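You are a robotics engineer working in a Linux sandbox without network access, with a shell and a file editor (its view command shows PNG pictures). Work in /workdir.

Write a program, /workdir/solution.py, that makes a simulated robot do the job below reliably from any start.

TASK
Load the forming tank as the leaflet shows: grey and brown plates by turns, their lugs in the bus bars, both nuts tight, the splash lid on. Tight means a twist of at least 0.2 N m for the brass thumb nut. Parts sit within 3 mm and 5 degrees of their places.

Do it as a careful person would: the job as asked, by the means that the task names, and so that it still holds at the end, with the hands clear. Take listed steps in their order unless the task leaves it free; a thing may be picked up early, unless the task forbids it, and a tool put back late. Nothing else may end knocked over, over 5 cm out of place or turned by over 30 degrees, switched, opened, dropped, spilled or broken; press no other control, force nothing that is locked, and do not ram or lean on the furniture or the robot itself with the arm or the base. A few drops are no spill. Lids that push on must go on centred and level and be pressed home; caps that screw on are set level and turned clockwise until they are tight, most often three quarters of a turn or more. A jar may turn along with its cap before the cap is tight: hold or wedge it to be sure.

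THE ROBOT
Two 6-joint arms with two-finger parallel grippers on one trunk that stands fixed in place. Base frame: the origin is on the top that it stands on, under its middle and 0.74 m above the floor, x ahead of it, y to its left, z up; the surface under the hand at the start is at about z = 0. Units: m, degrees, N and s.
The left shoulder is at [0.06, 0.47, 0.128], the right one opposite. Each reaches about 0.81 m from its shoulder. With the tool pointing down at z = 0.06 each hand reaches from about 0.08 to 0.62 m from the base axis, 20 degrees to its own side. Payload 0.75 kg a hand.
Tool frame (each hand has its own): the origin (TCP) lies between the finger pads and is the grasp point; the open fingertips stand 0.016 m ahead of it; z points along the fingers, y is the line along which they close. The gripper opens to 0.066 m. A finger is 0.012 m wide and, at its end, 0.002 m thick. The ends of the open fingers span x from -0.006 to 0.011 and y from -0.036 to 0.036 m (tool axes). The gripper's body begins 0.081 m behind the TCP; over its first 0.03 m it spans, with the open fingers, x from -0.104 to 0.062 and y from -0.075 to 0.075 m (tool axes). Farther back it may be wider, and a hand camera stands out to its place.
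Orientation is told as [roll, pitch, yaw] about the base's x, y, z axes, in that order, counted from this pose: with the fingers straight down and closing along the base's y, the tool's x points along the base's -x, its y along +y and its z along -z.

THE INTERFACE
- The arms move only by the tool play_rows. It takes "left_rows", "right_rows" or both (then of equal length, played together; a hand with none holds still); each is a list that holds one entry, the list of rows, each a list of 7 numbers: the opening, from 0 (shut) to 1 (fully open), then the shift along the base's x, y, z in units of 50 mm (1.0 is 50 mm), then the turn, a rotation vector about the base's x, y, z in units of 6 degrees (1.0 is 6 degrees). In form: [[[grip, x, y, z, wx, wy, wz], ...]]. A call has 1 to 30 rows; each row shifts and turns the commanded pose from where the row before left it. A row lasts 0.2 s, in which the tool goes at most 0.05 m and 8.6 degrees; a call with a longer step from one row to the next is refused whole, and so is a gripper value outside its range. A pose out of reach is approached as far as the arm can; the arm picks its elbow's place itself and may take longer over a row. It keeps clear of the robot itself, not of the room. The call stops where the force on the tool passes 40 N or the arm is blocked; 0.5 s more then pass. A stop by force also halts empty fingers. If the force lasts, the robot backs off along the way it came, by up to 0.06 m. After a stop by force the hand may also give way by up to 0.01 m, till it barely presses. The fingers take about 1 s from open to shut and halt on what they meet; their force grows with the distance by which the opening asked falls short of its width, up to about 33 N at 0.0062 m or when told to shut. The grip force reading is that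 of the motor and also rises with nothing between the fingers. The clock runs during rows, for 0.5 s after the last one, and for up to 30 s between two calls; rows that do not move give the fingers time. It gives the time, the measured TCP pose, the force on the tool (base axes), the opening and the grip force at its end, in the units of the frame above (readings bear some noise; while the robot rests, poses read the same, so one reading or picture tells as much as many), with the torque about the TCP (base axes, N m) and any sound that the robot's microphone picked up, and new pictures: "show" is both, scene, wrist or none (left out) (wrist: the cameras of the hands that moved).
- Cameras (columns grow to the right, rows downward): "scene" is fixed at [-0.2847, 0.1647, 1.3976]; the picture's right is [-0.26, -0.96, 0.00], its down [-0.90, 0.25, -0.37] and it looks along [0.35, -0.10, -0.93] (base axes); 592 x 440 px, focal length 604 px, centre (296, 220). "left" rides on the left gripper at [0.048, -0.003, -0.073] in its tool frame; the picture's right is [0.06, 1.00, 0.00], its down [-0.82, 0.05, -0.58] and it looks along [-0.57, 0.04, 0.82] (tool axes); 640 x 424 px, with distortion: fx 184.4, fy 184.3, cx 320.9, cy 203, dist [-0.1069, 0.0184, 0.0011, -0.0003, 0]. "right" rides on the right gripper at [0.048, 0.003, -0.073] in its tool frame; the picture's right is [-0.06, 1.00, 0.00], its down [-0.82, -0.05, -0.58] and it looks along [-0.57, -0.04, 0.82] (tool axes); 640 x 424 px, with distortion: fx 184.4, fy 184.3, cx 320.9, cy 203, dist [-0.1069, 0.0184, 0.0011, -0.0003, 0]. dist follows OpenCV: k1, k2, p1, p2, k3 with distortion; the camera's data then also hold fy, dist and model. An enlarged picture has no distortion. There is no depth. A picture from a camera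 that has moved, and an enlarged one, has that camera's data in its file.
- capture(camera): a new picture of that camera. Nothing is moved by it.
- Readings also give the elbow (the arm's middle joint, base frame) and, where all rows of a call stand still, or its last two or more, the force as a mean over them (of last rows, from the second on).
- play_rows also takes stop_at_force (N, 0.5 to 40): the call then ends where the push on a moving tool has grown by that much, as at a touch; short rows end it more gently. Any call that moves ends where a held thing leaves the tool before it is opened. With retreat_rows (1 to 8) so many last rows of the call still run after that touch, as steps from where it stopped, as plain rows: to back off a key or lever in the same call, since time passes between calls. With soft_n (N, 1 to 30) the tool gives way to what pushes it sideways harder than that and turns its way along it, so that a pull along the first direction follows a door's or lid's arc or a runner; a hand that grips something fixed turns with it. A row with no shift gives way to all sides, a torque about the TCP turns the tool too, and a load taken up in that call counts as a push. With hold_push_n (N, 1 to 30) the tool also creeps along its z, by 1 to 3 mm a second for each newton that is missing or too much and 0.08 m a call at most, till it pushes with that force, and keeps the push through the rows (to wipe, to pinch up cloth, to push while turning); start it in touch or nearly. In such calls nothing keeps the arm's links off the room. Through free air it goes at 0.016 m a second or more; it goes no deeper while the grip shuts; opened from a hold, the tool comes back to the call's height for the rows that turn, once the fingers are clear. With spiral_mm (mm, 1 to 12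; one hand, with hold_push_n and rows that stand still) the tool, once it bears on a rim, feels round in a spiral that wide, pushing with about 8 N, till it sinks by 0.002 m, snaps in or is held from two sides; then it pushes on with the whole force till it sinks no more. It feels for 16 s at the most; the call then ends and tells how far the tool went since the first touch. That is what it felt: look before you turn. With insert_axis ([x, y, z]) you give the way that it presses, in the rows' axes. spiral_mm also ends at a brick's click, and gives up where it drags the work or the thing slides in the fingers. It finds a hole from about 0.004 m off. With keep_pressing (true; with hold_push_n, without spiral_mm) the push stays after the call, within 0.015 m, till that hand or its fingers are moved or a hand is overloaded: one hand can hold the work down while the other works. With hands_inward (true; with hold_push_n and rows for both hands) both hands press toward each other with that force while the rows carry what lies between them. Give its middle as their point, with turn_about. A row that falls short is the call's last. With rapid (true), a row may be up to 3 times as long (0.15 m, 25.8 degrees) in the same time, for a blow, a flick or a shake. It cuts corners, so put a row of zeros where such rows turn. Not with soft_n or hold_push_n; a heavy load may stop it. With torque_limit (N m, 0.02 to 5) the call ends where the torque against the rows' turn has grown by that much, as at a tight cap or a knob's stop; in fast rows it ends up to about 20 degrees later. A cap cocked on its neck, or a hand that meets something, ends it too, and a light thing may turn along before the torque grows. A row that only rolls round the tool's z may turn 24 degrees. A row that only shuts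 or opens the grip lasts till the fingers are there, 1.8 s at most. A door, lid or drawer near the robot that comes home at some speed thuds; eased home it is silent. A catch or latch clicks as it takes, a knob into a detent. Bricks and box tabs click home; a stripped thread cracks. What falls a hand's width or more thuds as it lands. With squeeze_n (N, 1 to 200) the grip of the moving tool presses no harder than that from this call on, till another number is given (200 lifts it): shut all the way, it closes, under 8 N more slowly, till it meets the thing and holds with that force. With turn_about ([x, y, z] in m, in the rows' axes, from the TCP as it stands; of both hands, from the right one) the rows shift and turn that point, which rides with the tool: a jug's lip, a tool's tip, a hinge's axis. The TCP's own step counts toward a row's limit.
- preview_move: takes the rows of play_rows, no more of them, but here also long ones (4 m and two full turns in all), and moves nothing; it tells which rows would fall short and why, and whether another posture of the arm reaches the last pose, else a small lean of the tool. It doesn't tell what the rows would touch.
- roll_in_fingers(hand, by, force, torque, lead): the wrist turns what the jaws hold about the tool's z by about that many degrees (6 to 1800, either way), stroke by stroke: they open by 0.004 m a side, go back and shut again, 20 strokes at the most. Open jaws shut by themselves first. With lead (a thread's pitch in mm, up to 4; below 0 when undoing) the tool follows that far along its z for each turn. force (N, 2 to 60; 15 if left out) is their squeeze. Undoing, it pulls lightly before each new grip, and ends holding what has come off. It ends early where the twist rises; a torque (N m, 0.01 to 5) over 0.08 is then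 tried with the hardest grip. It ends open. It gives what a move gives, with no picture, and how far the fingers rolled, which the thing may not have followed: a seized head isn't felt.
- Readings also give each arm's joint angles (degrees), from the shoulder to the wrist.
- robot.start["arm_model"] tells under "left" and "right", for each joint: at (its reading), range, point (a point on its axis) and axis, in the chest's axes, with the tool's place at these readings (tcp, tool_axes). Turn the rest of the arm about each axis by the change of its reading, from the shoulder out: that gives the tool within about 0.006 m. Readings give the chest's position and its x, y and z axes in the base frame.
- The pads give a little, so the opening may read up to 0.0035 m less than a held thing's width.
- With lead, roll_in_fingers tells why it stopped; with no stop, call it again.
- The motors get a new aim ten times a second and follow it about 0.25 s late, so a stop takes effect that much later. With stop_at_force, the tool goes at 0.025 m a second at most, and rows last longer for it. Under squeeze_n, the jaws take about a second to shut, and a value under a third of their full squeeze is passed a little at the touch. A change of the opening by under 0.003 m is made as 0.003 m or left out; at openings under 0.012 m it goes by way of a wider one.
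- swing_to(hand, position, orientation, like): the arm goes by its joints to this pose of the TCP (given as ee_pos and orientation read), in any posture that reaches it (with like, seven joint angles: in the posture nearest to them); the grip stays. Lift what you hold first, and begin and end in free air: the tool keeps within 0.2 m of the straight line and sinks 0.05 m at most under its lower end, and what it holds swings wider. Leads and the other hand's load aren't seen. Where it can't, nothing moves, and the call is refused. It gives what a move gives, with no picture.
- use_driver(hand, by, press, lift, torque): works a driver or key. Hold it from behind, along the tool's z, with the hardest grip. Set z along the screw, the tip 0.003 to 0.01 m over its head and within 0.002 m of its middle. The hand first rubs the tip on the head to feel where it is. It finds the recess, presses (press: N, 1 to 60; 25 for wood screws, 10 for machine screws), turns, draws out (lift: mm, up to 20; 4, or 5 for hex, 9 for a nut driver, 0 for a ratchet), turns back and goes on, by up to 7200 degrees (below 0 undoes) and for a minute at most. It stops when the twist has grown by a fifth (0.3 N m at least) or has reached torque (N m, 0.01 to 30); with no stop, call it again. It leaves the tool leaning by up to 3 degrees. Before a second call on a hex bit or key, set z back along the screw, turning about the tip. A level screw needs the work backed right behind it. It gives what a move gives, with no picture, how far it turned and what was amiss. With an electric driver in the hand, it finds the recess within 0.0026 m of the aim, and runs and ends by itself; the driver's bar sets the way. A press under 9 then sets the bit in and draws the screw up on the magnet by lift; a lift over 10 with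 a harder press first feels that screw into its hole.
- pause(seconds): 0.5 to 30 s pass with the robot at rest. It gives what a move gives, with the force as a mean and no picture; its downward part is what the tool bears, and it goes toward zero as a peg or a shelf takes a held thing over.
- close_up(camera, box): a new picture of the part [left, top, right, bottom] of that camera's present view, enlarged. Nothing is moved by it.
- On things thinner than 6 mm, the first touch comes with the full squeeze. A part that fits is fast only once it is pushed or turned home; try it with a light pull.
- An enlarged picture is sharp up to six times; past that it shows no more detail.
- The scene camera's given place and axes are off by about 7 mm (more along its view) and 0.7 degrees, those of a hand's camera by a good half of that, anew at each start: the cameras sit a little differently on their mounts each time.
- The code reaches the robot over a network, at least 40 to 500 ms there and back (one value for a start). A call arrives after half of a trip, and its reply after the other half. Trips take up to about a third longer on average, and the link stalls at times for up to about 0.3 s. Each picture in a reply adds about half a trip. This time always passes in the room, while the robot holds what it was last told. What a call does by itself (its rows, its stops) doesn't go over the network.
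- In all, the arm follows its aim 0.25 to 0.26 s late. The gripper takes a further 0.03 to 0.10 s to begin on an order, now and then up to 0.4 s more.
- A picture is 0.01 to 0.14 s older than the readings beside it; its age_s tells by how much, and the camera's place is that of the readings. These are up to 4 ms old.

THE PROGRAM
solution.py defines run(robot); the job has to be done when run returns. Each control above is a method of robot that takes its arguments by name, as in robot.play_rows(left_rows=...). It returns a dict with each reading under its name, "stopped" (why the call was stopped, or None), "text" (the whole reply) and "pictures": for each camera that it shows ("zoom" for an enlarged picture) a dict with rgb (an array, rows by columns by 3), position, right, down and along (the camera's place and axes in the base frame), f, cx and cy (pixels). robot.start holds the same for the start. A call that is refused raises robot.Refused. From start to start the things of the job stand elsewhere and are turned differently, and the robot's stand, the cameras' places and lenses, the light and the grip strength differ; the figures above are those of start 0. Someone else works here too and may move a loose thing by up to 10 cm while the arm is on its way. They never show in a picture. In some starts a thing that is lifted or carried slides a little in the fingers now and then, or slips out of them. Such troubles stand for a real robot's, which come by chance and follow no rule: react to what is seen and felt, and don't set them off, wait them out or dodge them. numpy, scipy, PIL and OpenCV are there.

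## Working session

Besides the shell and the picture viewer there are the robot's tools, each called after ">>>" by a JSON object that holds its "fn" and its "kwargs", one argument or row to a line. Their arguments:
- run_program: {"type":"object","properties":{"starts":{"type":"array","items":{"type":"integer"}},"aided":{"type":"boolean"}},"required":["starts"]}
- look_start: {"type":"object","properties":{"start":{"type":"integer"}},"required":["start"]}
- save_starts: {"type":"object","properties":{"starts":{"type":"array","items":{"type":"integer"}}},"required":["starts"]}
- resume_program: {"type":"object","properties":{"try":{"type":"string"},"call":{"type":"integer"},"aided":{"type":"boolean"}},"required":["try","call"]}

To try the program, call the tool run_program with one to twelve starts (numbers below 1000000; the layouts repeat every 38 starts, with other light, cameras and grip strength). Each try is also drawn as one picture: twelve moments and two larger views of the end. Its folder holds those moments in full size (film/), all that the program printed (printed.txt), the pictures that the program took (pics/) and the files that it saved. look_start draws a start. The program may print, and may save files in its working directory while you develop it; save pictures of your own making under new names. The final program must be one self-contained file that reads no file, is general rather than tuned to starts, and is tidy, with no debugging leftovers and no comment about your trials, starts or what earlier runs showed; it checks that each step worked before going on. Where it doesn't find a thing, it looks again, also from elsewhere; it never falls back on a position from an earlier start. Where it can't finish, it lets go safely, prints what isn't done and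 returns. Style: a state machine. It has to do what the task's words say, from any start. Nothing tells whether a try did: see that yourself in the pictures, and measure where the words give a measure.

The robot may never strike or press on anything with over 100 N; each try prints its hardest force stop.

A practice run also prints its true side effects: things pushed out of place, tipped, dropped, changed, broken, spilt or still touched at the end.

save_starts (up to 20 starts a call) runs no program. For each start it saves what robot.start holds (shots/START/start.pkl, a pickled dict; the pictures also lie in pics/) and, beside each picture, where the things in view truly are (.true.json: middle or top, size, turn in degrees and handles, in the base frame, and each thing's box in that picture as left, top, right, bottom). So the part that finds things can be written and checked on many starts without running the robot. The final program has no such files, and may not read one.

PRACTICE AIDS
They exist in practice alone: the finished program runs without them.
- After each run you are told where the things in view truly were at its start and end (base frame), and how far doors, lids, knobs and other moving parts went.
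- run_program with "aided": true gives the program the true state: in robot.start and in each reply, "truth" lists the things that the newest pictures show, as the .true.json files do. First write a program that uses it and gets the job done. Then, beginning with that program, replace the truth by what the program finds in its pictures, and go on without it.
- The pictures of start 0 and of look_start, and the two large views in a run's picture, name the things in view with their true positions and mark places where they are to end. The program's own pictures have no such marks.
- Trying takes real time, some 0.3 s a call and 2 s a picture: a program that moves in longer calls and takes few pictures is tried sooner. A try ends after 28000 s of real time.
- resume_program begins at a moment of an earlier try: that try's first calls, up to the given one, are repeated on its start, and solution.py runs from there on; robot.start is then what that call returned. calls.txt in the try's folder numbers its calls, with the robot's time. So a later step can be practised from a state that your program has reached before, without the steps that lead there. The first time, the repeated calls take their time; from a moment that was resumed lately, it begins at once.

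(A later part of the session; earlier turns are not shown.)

>>> {"fn": "resume_program", "kwargs": {
  "try": "012_start0",
  "call": 87,
  "aided": true
}}

```text
start 0: the program ran to its end; ended at 217 s after 60 calls; force stops 0; side effects: none; picture: runs/014_start0/film.png
truly, at the start (base frame, m): small negative plate middle [0.305, 0.356, 0.058], turned -90.0 degrees; small negative plate middle [0.305, 0.325, 0.058], turned 90.0 degrees; small negative plate middle [0.305, 0.288, 0.058], turned -90.0 degrees; small negative plate middle [0.305, 0.254, 0.058], turned 90.0 degrees; small negative plate middle [0.305, 0.223, 0.058], turned -90.0 degrees; small positive plate middle [0.305, -0.171, 0.058], turned -90.0 degrees; small positive plate middle [0.305, -0.202, 0.058], turned 90.0 degrees; small positive plate middle [0.305, -0.239, 0.058], turned -90.0 degrees; small positive plate middle [0.305, -0.273, 0.058], turned 90.0 degrees; red bus bar middle [0.141, -0.272, 0.008], turned 86.0 degrees; blue bus bar middle [0.059, 0.242, 0.008], turned 88.0 degrees; splash lid middle [0.175, 0.064, 0.02], turned -103.0 degrees; brass thumb nut middle [0.322, -0.344, 0.008], turned 21.0 degrees; brass thumb nut middle [0.381, -0.378, 0.008], turned 169.0 degrees; tank leaflet middle [0.504, 0.09, 0.133], turned -100.0 degrees
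truly, at the end (base frame, m): small negative plate middle [0.305, 0.356, 0.058], turned -90.0 degrees; small negative plate middle [0.305, 0.325, 0.058], turned 90.0 degrees; small negative plate middle [0.305, 0.288, 0.058], turned -90.0 degrees; small negative plate middle [0.305, 0.254, 0.058], turned 90.0 degrees; small negative plate middle [0.305, 0.223, 0.058], turned -90.0 degrees; small positive plate middle [0.305, -0.171, 0.058], turned -90.0 degrees; small positive plate middle [0.305, -0.202, 0.058], turned 90.0 degrees; small positive plate middle [0.305, -0.239, 0.058], turned -90.0 degrees; small positive plate middle [0.305, -0.273, 0.058], turned 90.0 degrees; red bus bar middle [0.283, 0.029, 0.111], turned 90.0 degrees; blue bus bar middle [0.337, 0.029, 0.111], turned 90.0 degrees; splash lid middle [0.175, 0.064, 0.02], turned -103.0 degrees; brass thumb nut middle [0.322, -0.344, 0.008], turned 21.0 degrees; brass thumb nut middle [0.283, -0.061, 0.126], turned -169.0 degrees; tank leaflet middle [0.504, 0.09, 0.133], turned -100.0 degrees
 back q6 -139.9 lag -0.2 tq 0.02 w 0.0357 F [-0.6 -2.4 -0.3] at [ 0.8  1.4 26.4] [-149.0]
[27 164s] shut q6 -139.5 lag -0.1 tq 0.0 w 0.0243 F [2.8 4.2 0.1] at [ 1.3 -0.  24.2] [-146.0]
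[28 167s] turned q6 140.1 lag 0.3 tq 0.04 w 0.0237 F [ 3.8  5.1 -0.1] at [ 0.4  0.5 24.1] [-58.0]
[30 172s] back q6 -139.4 lag -0.2 tq 0.02 w 0.0357 F [ 0.   0.2 -0.8] at [-1.6 -1.3 25.7] [-58.0]
[33 176s] shut q6 -139.8 lag -0.1 tq -0.02 w 0.0246 F [-4.  -6.2 -0.6] at [ 0.1 -0.6 22.6] [-56.0]
[34 179s] turned q6 139.8 lag 0.3 tq -0.02 w 0.0237 F [-4.  -6.7  1. ] at [ 1.  -1.1 21.3] [32.0]
[36 183s] back q6 -139.3 lag -0.6 tq -0.02 w 0.0357 F [-2.9 -6.6 -1.9] at [ 0.4 -0.7 21.8] [32.0]
[38 183s] nut [0.89 0.74] [ 0.4 -0.6  0.9  0.4 -0.4 -0. ]
[39 186s] shut q6 -139.9 lag -0.0 tq -0.01 w 0.0243 F [-2.7 -2.5  0.8] at [ 0.9 -0.3 23.3] [34.0]
[40 190s] turned q6 139.8 lag 0.3 tq 0.04 w 0.0237 F [-3.2 -5.  -0.8] at [ 0.2 -0.5 22.5] [122.0]
[42 195s] back q6 -139.5 lag -0.4 tq 0.0 w 0.0357 F [-2.1 -6.3 -0.9] at [-0.1 -0.7 22.2] [122.0]
[43 196s] shut q6 -139.7 lag -0.2 tq -0.01 w 0.0243 F [-4.2 -6.7 -0.1] at [ 0.4 -0.3 23.3] [124.0]
[44 200s] turned q6 139.5 lag 0.6 tq 0.04 w 0.0237 F [-2.9 -5.5  0.5] at [ 0.5 -0.1 22.7] [-148.0]
[46 204s] back q6 -139.5 lag -0.4 tq 0.0 w 0.0357 F [-2.1 -2.1 -0.2] at [-0.4 -0.3 23.3] [-148.0]
[48 207s] shut q6 -140.0 lag -0.1 tq -0.03 w 0.0246 F [4.2 7.  0.7] at [ 0.5 -0.4 19.4] [-148.0]
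  STOPPED play_rows stopped in row 3 (right hand): the torque grew by the amount asked; the commanded pose is now the measured one
[49 209s] turned q6 -112.4 lag 0.0 tq -0.1 w 0.024 F [ 1.6  1.6 -5.7] at [ 6.3 -1.8 19.7] [-160.0]
[52 210s] nut [0.83 0.56] [ 0.1  0.  -0.5  0.1  0.2 -0. ]
[53 212s] shut q6 -113.4 lag 1.0 tq 0.06 w 0.0234 F [2.4 3.6 2.6] at [ 1.5 -0.1 20.1] [-160.0]
[54 213s] tight q6 -112.3 lag 2.9 tq 0.26 w 0.0234 F [2.3 3.3 1.1] at [ 1.5 -0.1 20.1] [-161.0]
[55 214s] tight q6 -109.9 lag 3.5 tq 0.37 w 0.0234 F [2.8 3.  3.1] at [ 1.5 -0.1 20.1] [-164.0]
[56 215s] tight q6 -106.8 lag 3.4 tq 0.38 w 0.0234 F [-0.5 -2.6  0.1] at [ 1.4 -0.1 20.9] [-167.0]
[57 215s] tight q6 -104.2 lag 3.8 tq 0.5 w 0.0234 F [4.  4.3 3. ] at [ 1.1  0.1 20.9] [-169.0]
[58 217s] open q6 -101.2 lag 0.8 tq 0.02 w 0.0354 F [0.5 3.6 0.4] at [ 0.8  0.3 20.9] [-169.0]
[60 217s] nut [0.84 0.75] [ 0.3  0.2 -0.6  0.1  0.4 -0. ]
real 147 s, in calls 142 s, cpu 5 s, calls 60, cal [308.68  27.77   0.46  -1.26  -0.24   0.23   1.71   1.86  -2.34   1.94   0.14  -0.19  -4.78  -0.57   1.98]
```

```bash
cd /workdir && ls && wc -l p1.py p2.py p3.py dev.py && cat build.sh
```

```text
__pycache__
arm.pkl
b1.py
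b2.py
b3.py
ba1.py
base.py
build.sh
c1.py
c2.py
c3.py
c4.py
c5.py
cal2.py
calib.py
cloud.py
col.py
dev.py
f1.py
f2.py
f3.py
f4.py
k1.py
k2.py
k3.py
kin.py
lg.py
main.py
ml.py
models.py
mont.py
mounts.pkl
old
p1.py
p2.py
p3.py
pics
pl.py
rg.py
rp
rpl.py
runs
shots
solution.py
start0
survey.py
v
views.pkl
vis.py
  334 p1.py
  340 p2.py
  450 p3.py
   79 dev.py
 1203 total
#!/bin/bash
cd /workdir; cat p1.py p2.py p3.py > main.py; cp main.py solution.py
if [ "$1" != final ]; then
 echo -e "\nimport sys; sys.path.insert(0,'/workdir'); import dev\nBODY=None" >> solution.py
 [ -n "$1" ] && cat "$1" >> solution.py
 echo "run=dev.wrap(globals(),BODY)" >> solution.py
fi
python3 -c "import ast;ast.parse(open('solution.py').read())"
```

```bash
cd /workdir && cat p1.py
```

```text
"""Load the forming tank: plates, bus bars, thumb nuts and splash lid.

The arms are soft and their readings are some degrees off, so all fine work goes by sight. Edge models
of the parts are fitted to the hand cameras' pictures: the tank tells where a hand truly is, and the idle
hand watches from the side while a part is lined up. Poses are 4x4 matrices in the tank's frame (origin on
the table under its middle, x from the red to the blue side), in m; the parts' drawings are in mm.
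"""
import cv2
import numpy as np
from scipy.spatial import ConvexHull
from scipy.spatial.transform import Rotation

MM = 0.001


# ---------------------------------------------------------------- poses

def pose(p=(0, 0, 0), R=None):
    T = np.eye(4)
    T[:3, 3] = p
    if R is not None:
        T[:3, :3] = R
    return T


def turn(yaw=0.0, pitch=0.0, roll=0.0):
    return Rotation.from_euler('ZYX', [yaw, pitch, roll], degrees=True).as_matrix()


def angles(R):
    return Rotation.from_matrix(R).as_euler('ZYX', degrees=True)


def rotvec(R):
    return Rotation.from_matrix(R).as_rotvec(degrees=True)


def inv(T):
    return pose(-T[:3, :3].T @ T[:3, 3], T[:3, :3].T)


def apply(T, P):
    return np.asarray(P, float) @ T[:3, :3].T + T[:3, 3]


def twist(x):
    """The pose for a shift (m) and a rotation vector (degrees)."""
    return pose(x[:3], Rotation.from_rotvec(x[3:], degrees=True).as_matrix())


def gap(A, B):
    """Shift and rotation vector that take pose B to pose A."""
    return np.r_[A[:3, 3] - B[:3, 3], rotvec(A[:3, :3] @ B[:3, :3].T)]


def nudged(T, x):
    """The pose that differs from T by the gap x."""
    return pose(T[:3, 3] + x[:3], twist(x)[:3, :3] @ T[:3, :3])


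def shifted(T, x=0.0, y=0.0, z=0.0):
    return pose((x, y, z)) @ T


def at_height(T, z):
    return shifted(T, z=z - T[2, 3])


def wrap(angle, period=360.0):
    return (angle + period / 2) % period - period / 2


# ---------------------------------------------------------------- edge models

def box(x0, x1, y0, y1, z0, z1):
    return np.array([[x, y, z] for x in (x0, x1) for y in (y0, y1) for z in (z0, z1)], float)


def post(x, y, rings, sides=12):
    a = np.arange(sides) * 2 * np.pi / sides
    return np.vstack([np.c_[x + r * np.cos(a), y + r * np.sin(a), np.full(sides, z)] for r, z in rings])


def ring(x, y, z, radius):
    corners = post(x, y, [(radius, z)], 16)
    return list(zip(corners, np.roll(corners, 1, 0)))


class Shape:
    """Convex solids and marks on them, with points sampled along all edges.

    A row of `edges` holds a point, the edge's direction and the normals of the two faces that meet there.
    """

    def __init__(self, solids=(), marks=(), spacing=3.0):
        self.hulls, rows = [], []

        def sample(a, b, n1, n2):
            length = np.linalg.norm(b - a)
            n = max(1, round(length / (spacing * max(1, np.sqrt(length / 25)))))
            rows.extend([(a + (b - a) * t) * MM, (b - a) / length, n1, n2] for t in (np.arange(n) + .5) / n)

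        for corners in solids:
            hull = ConvexHull(corners)
            normals = hull.equations[:, :3]
            self.hulls.append(np.unique(hull.equations.round(5), axis=0) * [1, 1, 1, MM])
            for i, k in np.argwhere(hull.neighbors > np.arange(len(normals))[:, None]):
                j = hull.neighbors[i, k]
                if spacing and normals[i] @ normals[j] < 0.9995:
                    sample(*corners[np.delete(hull.simplices[i], k)], normals[i], normals[j])
        for (a, b), normal in marks:
            sample(np.array(a, float), np.array(b, float), normal, normal)
        self.edges = np.array(rows, float).reshape(-1, 4, 3)

    def at(self, T):
        moved = Shape()
        moved.edges = self.edges @ T[:3, :3].T
        moved.edges[:, 0] += T[:3, 3]
        moved.hulls = [planes @ inv(T) for planes in self.hulls]
        return moved

    def __add__(self, other):
        both = Shape()
        both.edges = np.concatenate([self.edges, other.edges])
        both.hulls = self.hulls + other.hulls
        return both

    def grown(self, margin):
        bigger = Shape()
        bigger.hulls = [planes - (0, 0, 0, margin) for planes in self.hulls]
        return bigger

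    def distance(self, other):
        """Roughly how far the other shape's edges stay from these solids; below zero where they cut in."""
        points = other.edges[:, 0]
        return min((points @ planes[:, :3].T + planes[:, 3]).max(1).min() for planes in self.hulls)

    def hides(self, eye, points):
        """Which of the points lie in or behind one of the solids."""
        if not self.hulls or not len(points):
            return np.zeros(len(points), bool)
        planes = np.vstack(self.hulls).astype(np.float32)
        first = np.cumsum([0] + [len(h) for h in self.hulls[:-1]])
        near = planes[:, :3] @ eye.astype(np.float32) + planes[:, 3]
        far = points.astype(np.float32) @ planes[:, :3].T + planes[:, 3]
        t = near / np.where(near == far, 1e-9, near - far)
        enter = np.maximum.reduceat(np.where(near > 0, np.where(far > 0, 2, t), 0), first, axis=1)
        leave = np.minimum.reduceat(np.where((near <= 0) & (far > 0), t, 1), first, axis=1)
        return (enter < leave).any(1)


# ---------------------------------------------------------------- pictures and fitting

class View:
    """A picture, the camera's pose, and what stands in front of the things looked for."""

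    def __init__(self, picture):
        self.rgb = picture['rgb']
        self.f, self.centre = picture['f'], np.array([picture['cx'], picture['cy']])
        self.dist = picture.get('dist')
        self.size = np.array(self.rgb.shape[1::-1])
        axes = np.array([picture['right'], picture['down'], picture['along']]).T
        self.given = pose(picture['position'], Rotation.from_matrix(axes).as_matrix())
        self.T = self.given
        self.screen = Shape()
        self._gradients = self._edge_maps = None

    def project(self, points):
        C = apply(inv(self.T), points)
        xy = C[..., :2] / np.maximum(C[..., 2:], 1e-4)
        if self.dist is not None:
            k1, k2, p1, p2, k3 = self.dist
            x, y = xy[..., 0], xy[..., 1]
            r2 = x * x + y * y
            gain = 1 + r2 * (k1 + r2 * (k2 + r2 * k3))
            xy = np.stack([x * gain + 2 * p1 * x * y + p2 * (r2 + 2 * x * x),
                           y * gain + p1 * (r2 + 2 * y * y) + 2 * p2 * x * y], -1)
        return self.centre + self.f * xy

    def shows(self, points, margin=4):
        C = apply(inv(self.T), points)
        uv = self.project(points)
        ahead = (C[..., 2] > 0.015) & (np.hypot(C[..., 0], C[..., 1]) < 2.2 * C[..., 2])
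        return ahead & (uv > margin).all(-1) & (uv < self.size - 1 - margin).all(-1)

    def gradients(self):
        if self._gradients is None:
            smooth = cv2.GaussianBlur(np.log(self.rgb.astype(np.float32) + 40), (0, 0), 0.9)
            self._gradients = [cv2.Sobel(smooth, -1, *d, ksize=3, scale=1 / 8) for d in ((1, 0), (0, 1))]
        return self._gradients

    def edge_maps(self):
        """For each of eight directions, how near a pixel is to an edge that runs that way."""
        if self._edge_maps is None:
            maps = []
            for a in np.arange(8, dtype=np.float32) * np.float32(np.pi / 8):
                e = edge_strength(*self.gradients(), np.cos(a), np.sin(a))
                e = cv2.GaussianBlur(cv2.dilate(e / (e + FAINT_EDGE), np.ones((3, 3))), (0, 0), 1.5)
                maps.append(e - 0.7 * cv2.blur(e, (25, 25)))
            self._edge_maps = np.array(maps)
        return self._edge_maps

    def outline(self, shape, T):
        """The edge points that show when the shape has pose T: their places on it, and their directions."""
        P, D, n1, n2 = shape.edges.transpose(1, 0, 2)
        eye = apply(inv(T), self.T[:3, 3])
        sight = (eye - P) / np.linalg.norm(eye - P, axis=1)[:, None]
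        front1, front2, bend = (sight * n1).sum(1) >= 0, (sight * n2).sum(1) >= 0, (n1 * n2).sum(1)
        drawn = (front1 ^ front2) | (front1 & ((bend < 0.8) | (bend > 0.9999)))
        i = np.flatnonzero(drawn & (np.abs((sight * D).sum(1)) < 0.992) & self.shows(apply(T, P)))
        outside = P[i] + 0.15 * MM * (n1[i] + n2[i])
        i = i[~shape.hides(eye, outside) & ~self.screen.hides(self.T[:3, 3], apply(T, outside))]
        uv, normal = self.trace(T, P[i], D[i])
        i = i[np.unique(np.c_[uv // 4, abs(normal[:, 0]) > .7], axis=0, return_index=True)[1]]
        return P[i], D[i]

    def trace(self, T, P, D):
        """Pixels and edge normals of an outline."""
        uv = self.project(apply(T, P))
        along = self.project(apply(T, P + MM * D)) - uv
        along /= np.linalg.norm(along, axis=1)[:, None] + 1e-12
        return uv, along[:, ::-1] * [-1, 1]

    def edges_near(self, uv, normal, reach):
        """Offsets (pixels along each normal) and weights of the four best edges near each point."""
        steps = np.arange(-reach, reach + .01, .5)
        line = uv[:, None] + steps[:, None] * normal[:, None]
        along = (normal[:, ::-1] * [1, -1])[:, None]
        gx, gy = [sum(cv2.remap(g, (line + d * along).astype(np.float32), None, cv2.INTER_LINEAR)
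                      for d in (-2, 0, 2)) / 3 for g in self.gradients()]
        e = np.sqrt(edge_strength(gx, gy, normal[:, 0, None, None], normal[:, 1, None, None]))
        before, here, after = e[:, :-2], e[:, 1:-1], e[:, 2:]
        peak = (here > before) & (here >= after)
        offset = steps[1:-1] + .25 * (before - after) / np.where(peak, before - 2 * here + after, -1)
        weight = peak * here ** 2 / (here ** 2 + FAINT_EDGE)
        best = np.argsort(-weight * np.exp(-.5 * (offset / reach) ** 2), axis=1)[:, :4]
        return np.take_along_axis(offset, best, 1), np.take_along_axis(weight, best, 1)


FAINT_EDGE = 0.015 ** 2


def edge_strength(gx, gy, nx, ny):
    across, along = gx * nx + gy * ny, gy * nx - gx * ny
    return np.maximum((across * across - 3 * along * along).sum(-1), 0)


class Fit:
    """The pose A * twist(x) * B at which a shape's edges best match the views.

    sigma (three in mm, three in degrees) tells how far x may be from zero. `score` is the share of the
    outline that was found, `scores` the same for each view, and `spread` the uncertainty that is left.
    """

    def __init__(self, views, shape, A, sigma, B=np.eye(4), search=1500):
        self.A, self.B = A, B
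        self.sigma = np.array(sigma, float) * [MM, MM, MM, 1, 1, 1]
        self.x, self.score, self.spread = np.zeros(6), 0.0, np.array(sigma, float)
        self.scores = [0.0] * len(views)
        if self.look(views, shape):
            starts = [self.x] + (self.search(search) if search else [])
            self.x = max((self.refine(x, (4, 2, 1)) for x in starts),
                         key=lambda r: r[1].mean() - .002 * ((r[0] / self.sigma) ** 2).sum())[0]
            if self.look(views, shape):
                self.x, found, cov = self.refine(self.x, (1.5, .8))
                self.score = found.mean()
                self.spread = np.sqrt(np.diag(cov)) * sigma
                parts = np.split(found, np.cumsum([len(P) for _, P, _ in self.outlines])[:-1])
                by_view = {view: part.mean() for (view, _, _), part in zip(self.outlines, parts)}
                self.scores = [by_view.get(view, 0.0) for view in views]
        self.T = self.pose(self.x)

    def pose(self, x):
        return self.A @ twist(x) @ self.B

    def look(self, views, shape):
        outlines = [(view, *view.outline(shape, self.pose(self.x))) for view in views]
        self.outlines = [o for o in outlines if len(o[1]) >= 8]
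        return bool(self.outlines)

    def search(self, count):
        """A few distinct, promising values of x, found by breeding random ones."""
        rng = np.random.default_rng(0)
        samples = []
        for view, P, D in self.outlines:
            some = rng.permutation(len(P))[:200]
            normal = view.trace(self.pose(self.x), P[some], D[some])[1]
            direction = np.round(np.arctan2(normal[:, 1], normal[:, 0]) * 8 / np.pi).astype(int) % 8
            samples.append((view, apply(self.B, P[some]), direction))

        def pixels(X, view, P):
            R = self.A[:3, :3] @ Rotation.from_rotvec(X[:, 3:], degrees=True).as_matrix()
            return view.project(P @ R.transpose(0, 2, 1) + apply(self.A, X[:, None, :3]))

        def best(X, n):
            merit = -.002 * len(samples) * ((X / self.sigma) ** 2).sum(1)
            for view, P, direction in samples:
                uv = pixels(X, view, P).round()
                inside = uv.clip(0, view.size - 1).astype(int)
                hits = view.edge_maps()[direction, inside[..., 1], inside[..., 0]]
                merit += (hits * (inside == uv).all(-1)).mean(1)
            return X[np.argsort(-merit)[:n]]

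        X = rng.normal(size=(count, 6)) * self.sigma
        for spread in (.45, .3, .2, .12, .07):
            X = best(X, count // 25)
            X = np.vstack([X, np.repeat(X, 12, 0) + rng.normal(size=(12 * len(X), 6)) * self.sigma * spread])
        X = best(X, count // 10)
        places = np.concatenate([pixels(X, view, P[:30]) for view, P, _ in samples], 1)
        kept = []
        for k in range(len(X)):
            if all(np.abs(places[k] - places[j]).mean() > 2 for j in kept):
                kept.append(k)
        return list(X[kept[:4]])

    def refine(self, x, widths):
        """Draw the outline onto nearby edges, letting each point choose among them ever more narrowly."""
        for width in widths:
            traces = [(view, P, *view.trace(self.pose(x), P, D)) for view, P, D in self.outlines]
            near = [view.edges_near(uv, normal, max(3, 2.5 * width)) for view, _, uv, normal in traces]
            offset, weight = map(np.vstack, zip(*near))
            J = np.array([np.concatenate([((view.project(apply(self.pose(x + d), P)) - uv) * normal).sum(1)
                                          for view, P, uv, normal in traces])
                          for d in np.diag(self.sigma * 1e-3)]).T / 1e-3
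            step = np.zeros(6)
            for _ in range(6):
                miss = offset - (J @ step)[:, None]
                belief = weight * np.exp(-.5 * (miss / width) ** 2)
                trust = 1 / (belief.sum(1) + .25) / (2 * max(width, 1)) ** 2
                H = (J.T * (trust * belief.sum(1))) @ J + np.eye(6)
                step += np.linalg.solve(H, J.T @ (trust * (belief * miss).sum(1)) - x / self.sigma - step)
            x = x + step * self.sigma
        found = (weight * np.exp(-.5 * (offset - (J @ step)[:, None]) ** 2)).max(1)
        return x, found, np.linalg.inv(H)
```

```bash
cd /workdir && cat p2.py
```

```text
# ---------------------------------------------------------------- the parts, the tank and the hand

SLOT_PITCH, RACK_PITCH = 16 * MM, 34 * MM
TANK_FLOOR, TANK_RIM, LUG_TOP, STUD_TOP, PEDESTAL_TOP = 8 * MM, 92 * MM, 112 * MM, 130 * MM, 103 * MM
RACK_FLOOR, RACK_RIM = 6 * MM, 34 * MM
BAR_TOP, BLOCK_TOP, LID_SEAT, NUT_TOP = 119 * MM, 99 * MM, 91 * MM, 134 * MM
ABOVE_ALL = 146 * MM
POST_X, POST_Y = 27 * MM, 91 * MM
RACKS = {'grey': (pose((-5 * MM, 260 * MM, 0)), 5), 'brown': (pose((-5 * MM, -250 * MM, 0)), 4)}


def tank_shape():
    solids = [box(-56.2, 56.2, -120, 120, 0, 6)]
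    for s in (-1, 1):
        solids += [box(s * 39.8, s * 45, -76, 76, 6, 91), box(-45, 45, s * 76, s * 103.8, 6, 91),
                   box(-18, 18, s * 82.5, s * 104, 91, 99.2)]
        for y in range(-72, 73, 16):
            solids.append(np.vstack([box(s * 32, s * 39.8, y - 6.15, y + 6.15, 6, 87.1),
                                     box(s * 32, s * 39.8, y - 3.25, y + 3.25, 6, 92)]))
        for t in (-1, 1):
            solids.append(box(s * 27 - 8.9, s * 27 + 8.9, t * 78, t * 104, 91, 102))
            solids.append(post(s * 27, t * 91, [(4, 102), (4, 129), (3, 130)] if s == t
                               else [(4, 102), (4, 115), (2, 120)]))
    return Shape(solids)


def rack_shape(slots):
    half = (slots - 1) * 17
    solids = [box(-45, 45, -half - 26, half + 26, 0, 3.6)]
    solids += [box(s * 38.8, s * 42.5, -half - 14, half + 14, 3.6, 34) for s in (-1, 1)]
    ys = [-half - 14, *(y + d for y in range(-half, half + 1, 34) for d in (-3, 3)), half + 14]
    return Shape(solids + [box(-38.8, 38.8, a, b, 3.6, 33.5) for a, b in zip(ys[::2], ys[1::2])])


def finger_edges(width):
    """The straight edges of both fingers that a hand's own camera sees, in the tool's frame."""
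    lines = [((-.5, 0, 16), (7.5, 0, 16)), ((-2.2, .15, 14), (-23.5, 6.2, -45)), ((8.9, 2.5, 14), (13.6, 13.2, -10))]
    marks = [((np.array(line) + (0, width / MM / 2, 0)) * (1, s, 1), (1, 0, 0)) for line in lines for s in (-1, 1)]
    return Shape(marks=marks, spacing=1.2)


def hand_shape(width, camera=False):
    """Fingers, rail, wrist and the block behind it, in the tool's frame; the camera only where asked for."""
    finger = [np.vstack([box(-1.5, 8.5, 0, 2, 16, 16), box(-23.5, 20.5, 6, 29, -45, -45)]),
              np.vstack([box(-23, 25, 5, 29, -41, -41), box(-25, 35, 6, 30, -85, -49)])]
    fingers = [(part + (0, width / MM / 2, 0)) * (1, s, 1) for part in finger for s in (-1, 1)]
    body = [box(-30, 25, -76, 76, -110, -80 if camera else -74), box(-32, 32, -32, 32, -200, -110), box(-104, -30, -24, 24, -145, -85)]
    return Shape(fingers + body + [box(25, 62, -12, 12, -92, -66)] * camera, spacing=None)


TANK = tank_shape()
FIXTURES = sum((rack_shape(slots).at(T) for T, slots in RACKS.values()), TANK)
LUG = Shape([box(21.3, 32.7, -1.5, 1.5, 80, 104)], spacing=1.5)
PLATE_BODY = Shape([box(-38, 38, -1.5, 1.5, 0, 80)], spacing=1.5)
PLATE = PLATE_BODY + LUG
BAR = Shape([box(-103, -80, -8, 8, 0, 16), box(-80, 80, -8, 8, 0, 16), box(80, 103, -8, 8, 0, 16)],
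            [(line, (0, 0, 1)) for x in (-91, 91) for line in ring(x, 0, 16, 4.8)], spacing=2)
NUT = Shape([post(0, 0, [(12.8, 4), (12.8, 15)], 24), post(0, 0, [(8.5, 0), (8.5, 4)], 16)],
            [(line, (0, 0, 1)) for line in ring(0, 0, 15, 4.3)], spacing=1.5)
LID = Shape([box(-81, 81, -16.5, 16.5, 0, 4), box(-19.4, 19.4, -5.8, 5.8, 4, 39.7)], spacing=2)
ROBOT = Shape([post(0, 0, [(46, 0), (46, 40), (35, 90)]), post(0, 0, [(30, 90), (30, 400)])]
              + [post(60, y, [(100, 0), (100, 15), (70, 80), (70, 170)]) for y in (-470, 470)])


# ---------------------------------------------------------------- colours

TINTS = {'blue': (115, 22, .2), 'red': (-8, 14, .6), 'green': (-126, 20, .36), 'brass': (-67, 12, .5)}


def tint(rgb):
    """Red and blue against green, as logarithms: much the same in light and shade."""
    log = np.log(cv2.GaussianBlur(rgb.astype(np.float32), (0, 0), .8) + 8)
    return log[..., [0, 2]] - log[..., 1:2]


def table_tint(rgb):
    t = tint(rgb)
    blueness = t[..., 1] - t[..., 0]
    return np.median(t[(blueness > .08) & (blueness < .6) & (t[..., 1] > .02) & (rgb[..., 1] > 70)], 0)


class Plan:
    """What a view shows of a level plane, seen from straight above."""
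    CELL = 2 * MM

    def __init__(self, view, table, z, reach=.5):
        steps = np.arange(-reach, reach, self.CELL)
        x, y = np.meshgrid(view.T[0, 3] + steps, view.T[1, 3] + steps)
        self.points = np.stack([x, y, np.full_like(x, z)], -1)
        self.uv = view.project(self.points).astype(np.float32)
        self.seen = view.shows(self.points, 1) & (self.sample(view.rgb).max(-1) > 45)
        self.tint = self.sample(tint(view.rgb)) - table

    def sample(self, image):
        return cv2.remap(image, self.uv, None, cv2.INTER_LINEAR)

    def mask(self, colour):
        hue, tolerance, least = TINTS[colour]
        red, blue = self.tint[..., 0], self.tint[..., 1]
        near = np.abs(wrap(np.degrees(np.arctan2(blue, red)) - hue)) < tolerance
        return (near & (np.hypot(red, blue) > least) & self.seen).astype(np.uint8)

    def tank(self):
        """How well the four coloured pedestals show, and the tank's pose that they tell."""
        shares = {side: cv2.blur(self.mask(colour).astype(np.float32), (8, 11))
                  for side, colour in ((1, 'blue'), (-1, 'red'))}
        found = []
        for yaw in range(-30, 31, 2):
            total = 0
            for side, share in shares.items():
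                for y, weight in ((-POST_Y, 1), (0, -2), (POST_Y, 1)):
                    dx, dy, _ = np.round(turn(yaw) @ (side * POST_X, y, 0) / self.CELL).astype(int)
                    total = total + weight * np.roll(share, (-dy, -dx), (0, 1))
            i = np.unravel_index(total.argmax(), total.shape)
            found.append((total[i] / 4, pose(self.points[i] * (1, 1, 0), turn(yaw))))
        return max(found, key=lambda f: f[0])

    def blobs(self, colour):
        """(pose, length, width, share of bare table round it) for each patch of a colour."""
        mask = cv2.morphologyEx(self.mask(colour), cv2.MORPH_CLOSE, np.ones((3, 3)))
        bare = np.linalg.norm(self.tint, axis=-1) < .1
        found = []
        for contour in cv2.findContours(mask, cv2.RETR_EXTERNAL, cv2.CHAIN_APPROX_SIMPLE)[0]:
            if cv2.contourArea(contour) < 25:
                continue
            centre, (a, b), yaw = cv2.minAreaRect(contour)
            around = np.zeros_like(mask)
            cv2.drawContours(around, [contour], 0, 1, 16)
            cv2.drawContours(around, [contour], 0, 0, 6)
            around = (around > 0) & (mask == 0) & self.seen
            T = pose((*(self.points[0, 0, :2] + np.array(centre) * self.CELL), 0), turn(yaw + 90 * (b > a)))
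            found.append((T, max(a, b) * self.CELL, min(a, b) * self.CELL, bare[around].sum() / max(around.sum(), 1)))
        return found


# ---------------------------------------------------------------- the arms

DOWN = np.diag([-1.0, 1.0, -1.0])
UPPER_ARM, FOREARM, WRIST_TO_TCP = np.array([.0595, 0, .3]), .3, .2
FULL_OPENING = 66 * MM
PINCH = np.array([0, 0, 12]) * MM


def hand_pose(p, yaw=0.0, pitch=0.0, roll=0.0):
    return pose(p, turn(yaw, pitch, roll) @ DOWN)


def forward(side, q):
    """The tool's pose in the base frame for six joint angles; side is 1 for the left arm, -1 for the right."""
    R = turn(-side * q[0], q[1])
    p = (.06, side * .47, .128) + R @ UPPER_ARM
    R = R @ turn(0, q[2])
    p = p + FOREARM * R[:, 2]
    R = R @ turn(-side * q[3], q[4]) @ turn(-side * q[5])
    return pose(p + WRIST_TO_TCP * R[:, 2], R)


def backward(side, T):
    """Joint angles for a pose; one that is too far away is met as nearly as a slightly bent elbow allows."""
    w = T[:3, 3] - WRIST_TO_TCP * T[:3, 2] - (.06, side * .47, .128)
    upper, crook = np.linalg.norm(UPPER_ARM), np.arctan2(UPPER_ARM[0], UPPER_ARM[2])
    bend = np.arccos(np.clip((w @ w - upper ** 2 - FOREARM ** 2) / (2 * upper * FOREARM), -1, .96))
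    lean = np.arctan2(np.hypot(*w[:2]), w[2]) - np.arctan2(FOREARM * np.sin(bend), upper + FOREARM * np.cos(bend))
    waist, shoulder, elbow = np.degrees([np.arctan2(w[1], w[0]), lean - crook, bend + crook])
    M = turn(waist, shoulder + elbow).T @ T[:3, :3]
    wrist = np.degrees([np.arctan2(M[1, 2], M[0, 2]), np.arccos(np.clip(M[2, 2], -1, 1)), np.arctan2(M[2, 1], -M[2, 0])])
    return np.array([-side * waist, shoulder, elbow, -side * wrist[0], wrist[1], -side * wrist[2]])


class Calibration:
    """A running estimate of the tank's place (x, y, yaw) and of each joint's reading error."""
    UNIT = np.array([MM] * 3 + [1] * 3)

    def __init__(self):
        self.x = np.zeros(15)
        self.P = np.diag([500.0, 500, 10] + [2.5] * 12) ** 2

    def station(self, x=None):
        x = self.x if x is None else x
        return pose((x[0] * MM, x[1] * MM, 0), turn(x[2]))

    def errors(self, side, x=None):
        return (self.x if x is None else x)[3:9] if side > 0 else (self.x if x is None else x)[9:]

    def tool(self, side, q, x=None):
        return inv(self.station(x)) @ forward(side, q + self.errors(side, x))

    def slopes(self, side, q):
        T = self.tool(side, q)
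        return np.array([gap(self.tool(side, q, self.x + d), T) / self.UNIT for d in np.eye(15) * .01]).T / .01

    def doubt(self, side, q):
        H = self.slopes(side, q)
        return np.sqrt(np.diag(H @ self.P @ H.T))

    def learn(self, side, q, tool, spread):
        before = self.x
        for _ in range(2):
            H = self.slopes(side, q)
            noise = np.diag(spread ** 2 + np.array([1.2] * 3 + [.35] * 3) ** 2)
            K = self.P @ H.T @ np.linalg.inv(H @ self.P @ H.T + noise)
            self.x = before + K @ (gap(tool, self.tool(side, q)) / self.UNIT + H @ (self.x - before))
        self.P = self.P - K @ H @ self.P + np.diag([0] * 3 + [.02] * 12) ** 2


class Arm:
    """One arm, moved by the true pose of its tool.

    Friction lets each joint trail its aim, so the aim is kept ahead of the wanted angle in the joint's way
    of travel (`lead`, from -1 to 1), on top of the steady sag.
    """
    LOWEST, HIGHEST = (-170, -100, 33, -170, 5, -168), (170, 67, 165, 170, 122, 168)
    MAST_DISTANCE = .09

    def __init__(self, robot, name, calibration):
        self.robot, self.name, self.calibration = robot, name, calibration
        self.side = 1 if name == 'left' else -1
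        self.read(robot.start)
        self.opening = self.width
        self.fix, self.lead = np.zeros(6), np.zeros(6)
        self.aim = self.aim_for(self.q)
        self.wide = View(robot.start['pictures'][name])
        self.mount = inv(forward(self.side, self.q)) @ self.wide.given
        self.table = None

    def read(self, reply):
        self.q = np.delete(reply[self.name + '_joint angles'], 2)
        self.width = reply[self.name + '_grip_width']
        self.force = np.array(reply[self.name + '_wrist_force'])
        self.torque = reply[self.name + '_moment'][2]

    @property
    def tool(self):
        return nudged(self.calibration.tool(self.side, self.q), self.fix)

    def found_at(self, tool, spread):
        self.calibration.learn(self.side, self.q, tool, spread)
        self.fix = gap(tool, self.calibration.tool(self.side, self.q))

    def joints(self, T):
        return backward(self.side, self.calibration.station() @ nudged(T, -self.fix)) - self.calibration.errors(self.side)

    def reaches(self, *poses):
        q = np.array([self.joints(T) for T in poses])
        shoulder = np.array([.06, self.side * .47])
        for T in poses:
            out = apply(self.calibration.station() @ T, (0, 0, -WRIST_TO_TCP))[:2] - shoulder
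            if np.linalg.norm(shoulder + out * np.clip(-shoulder @ out / (out @ out), 0, 1)) < self.MAST_DISTANCE:
                return False
        return bool(((q > self.LOWEST) & (q < self.HIGHEST)).all())

    def aim_for(self, q):
        upper, fore = np.sin(np.radians([q[1] + 11, q[1] + q[2]]))
        sag = np.array([0, -.9 * upper - .7 * fore, -.6 * fore, 0, 0, 0])
        friction = np.array([.07, .1 + .4 * (upper + fore), .45, .12, .2, .15])
        return forward(self.side, q + sag + self.lead * friction)

    def way(self, poses, step):
        """Joint angles row by row along straight lines through the poses, resting a row at each."""
        def spell(T):
            q, (yaw, pitch, roll) = self.joints(T), angles(T[:3, :3] @ DOWN)
            unwound = self.side * (q[5] - q[0])
            return np.r_[T[:3, 3], unwound + wrap(yaw - unwound), pitch, roll]

        corners, rows = [spell(T) for T in (self.tool, *poses)], []
        for a, b in zip(corners, corners[1:]):
            n = int(np.ceil(max(np.linalg.norm((b - a)[:3]) / step, np.linalg.norm((b - a)[3:]) / 7.5, 1)))
            rows += [self.joints(hand_pose(c[:3], *c[3:])) for c in np.linspace(a, b, n + 1)[1:]]
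            rows.append(rows[-1])
        return rows

    def play(self, rows, **options):
        for first in range(0, len(rows), 30):
            reply = self.robot.play_rows(**{self.name + '_rows': [rows[first:first + 30]]}, **options)
            self.read(reply)
            if reply['stopped']:
                self.aim, self.lead = forward(self.side, self.q), np.zeros(6)
                break
            if 'out of reach' in reply['text']:
                self.aim = self.aim_for(self.q)
        return reply

    def row(self, step=np.zeros(6)):
        return [min(self.opening / FULL_OPENING, 1.0), *map(float, np.r_[step[:3] / .05, step[3:] / 6])]

    def go(self, *poses, step=.04, touching=False, **options):
        """Move through the poses; False if the move was stopped."""
        rows, last = [], self.q
        for q in self.way(poses, step):
            self.lead = np.clip(self.lead + (q - last) / .1, -1, 1)
            aim = self.aim_for(np.minimum(q, (175, 69, 175, 175, 124, 175)))
            change = gap(aim, self.aim)
            n = int(max(np.linalg.norm(change[:3]) / .049, np.linalg.norm(change[3:]) / 8.5)) + 1
            rows += [self.row(change / n)] * n
            self.aim, last = aim, q
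        if self.play(rows, **options)['stopped']:
            return False
        if not touching:
            lag = gap(self.aim_for(self.q), self.aim)
            self.aim = nudged(self.aim, lag * (.6 if np.linalg.norm(lag[:3]) < 8 * MM else 1))
        return True

    def settle(self, T, within=(1.5, 1.5, 3), point=(0, 0, 0), tilt=1.0, tries=4):
        """Nudge the tool until a point on it is within so many mm of where pose T puts it."""
        for attempt in range(tries + 1):
            miss = apply(self.tool, point) - apply(T, point)
            if (abs(miss) < np.array(within) * MM).all() and abs(gap(self.tool, T)[3:]).max() < tilt:
                return True
            if attempt < tries:
                self.go(T, step=.01)
        return False

    def roll(self, angle, rate=22.0, **options):
        """Turn the wrist alone about the tool's z, so many degrees a row; False if that was stopped."""
        n = int(np.ceil(abs(angle) / rate))
        step = np.r_[0, 0, 0, self.aim[:3, 2] * angle / n]
        self.aim = nudged(self.aim, step * n)
        return not self.play([self.row(step)] * n, **options)['stopped']

    def grip(self, opening, **options):
        self.opening = opening
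        self.play([self.row()] * 2, **options)

    def view(self, points=None):
        """A new picture from the hand's camera: all of it, or enlarged to the part that holds the points."""
        self.wide.T = self.tool @ self.mount
        if points is None:
            view = View(self.robot.capture(camera=self.name)['pictures'][self.name])
        else:
            C = apply(inv(self.wide.T), points)
            C[:, 2] = np.maximum(C[:, 2], np.hypot(C[:, 0], C[:, 1]) / 2)
            uv = self.wide.project(apply(self.wide.T, C)).clip(0, self.wide.size)
            half = self.wide.size * np.clip((np.ptp(uv, axis=0) / self.wide.size).max() / 2, .09, .5)
            middle = ((uv.min(0) + uv.max(0)) / 2).clip(half, self.wide.size - half)
            frame = [int(v) for v in (*(middle - half), *(middle + half))]
            view = View(self.robot.close_up(camera=self.name, box=frame)['pictures']['zoom'])
        view.T = self.wide.T
        return view
```

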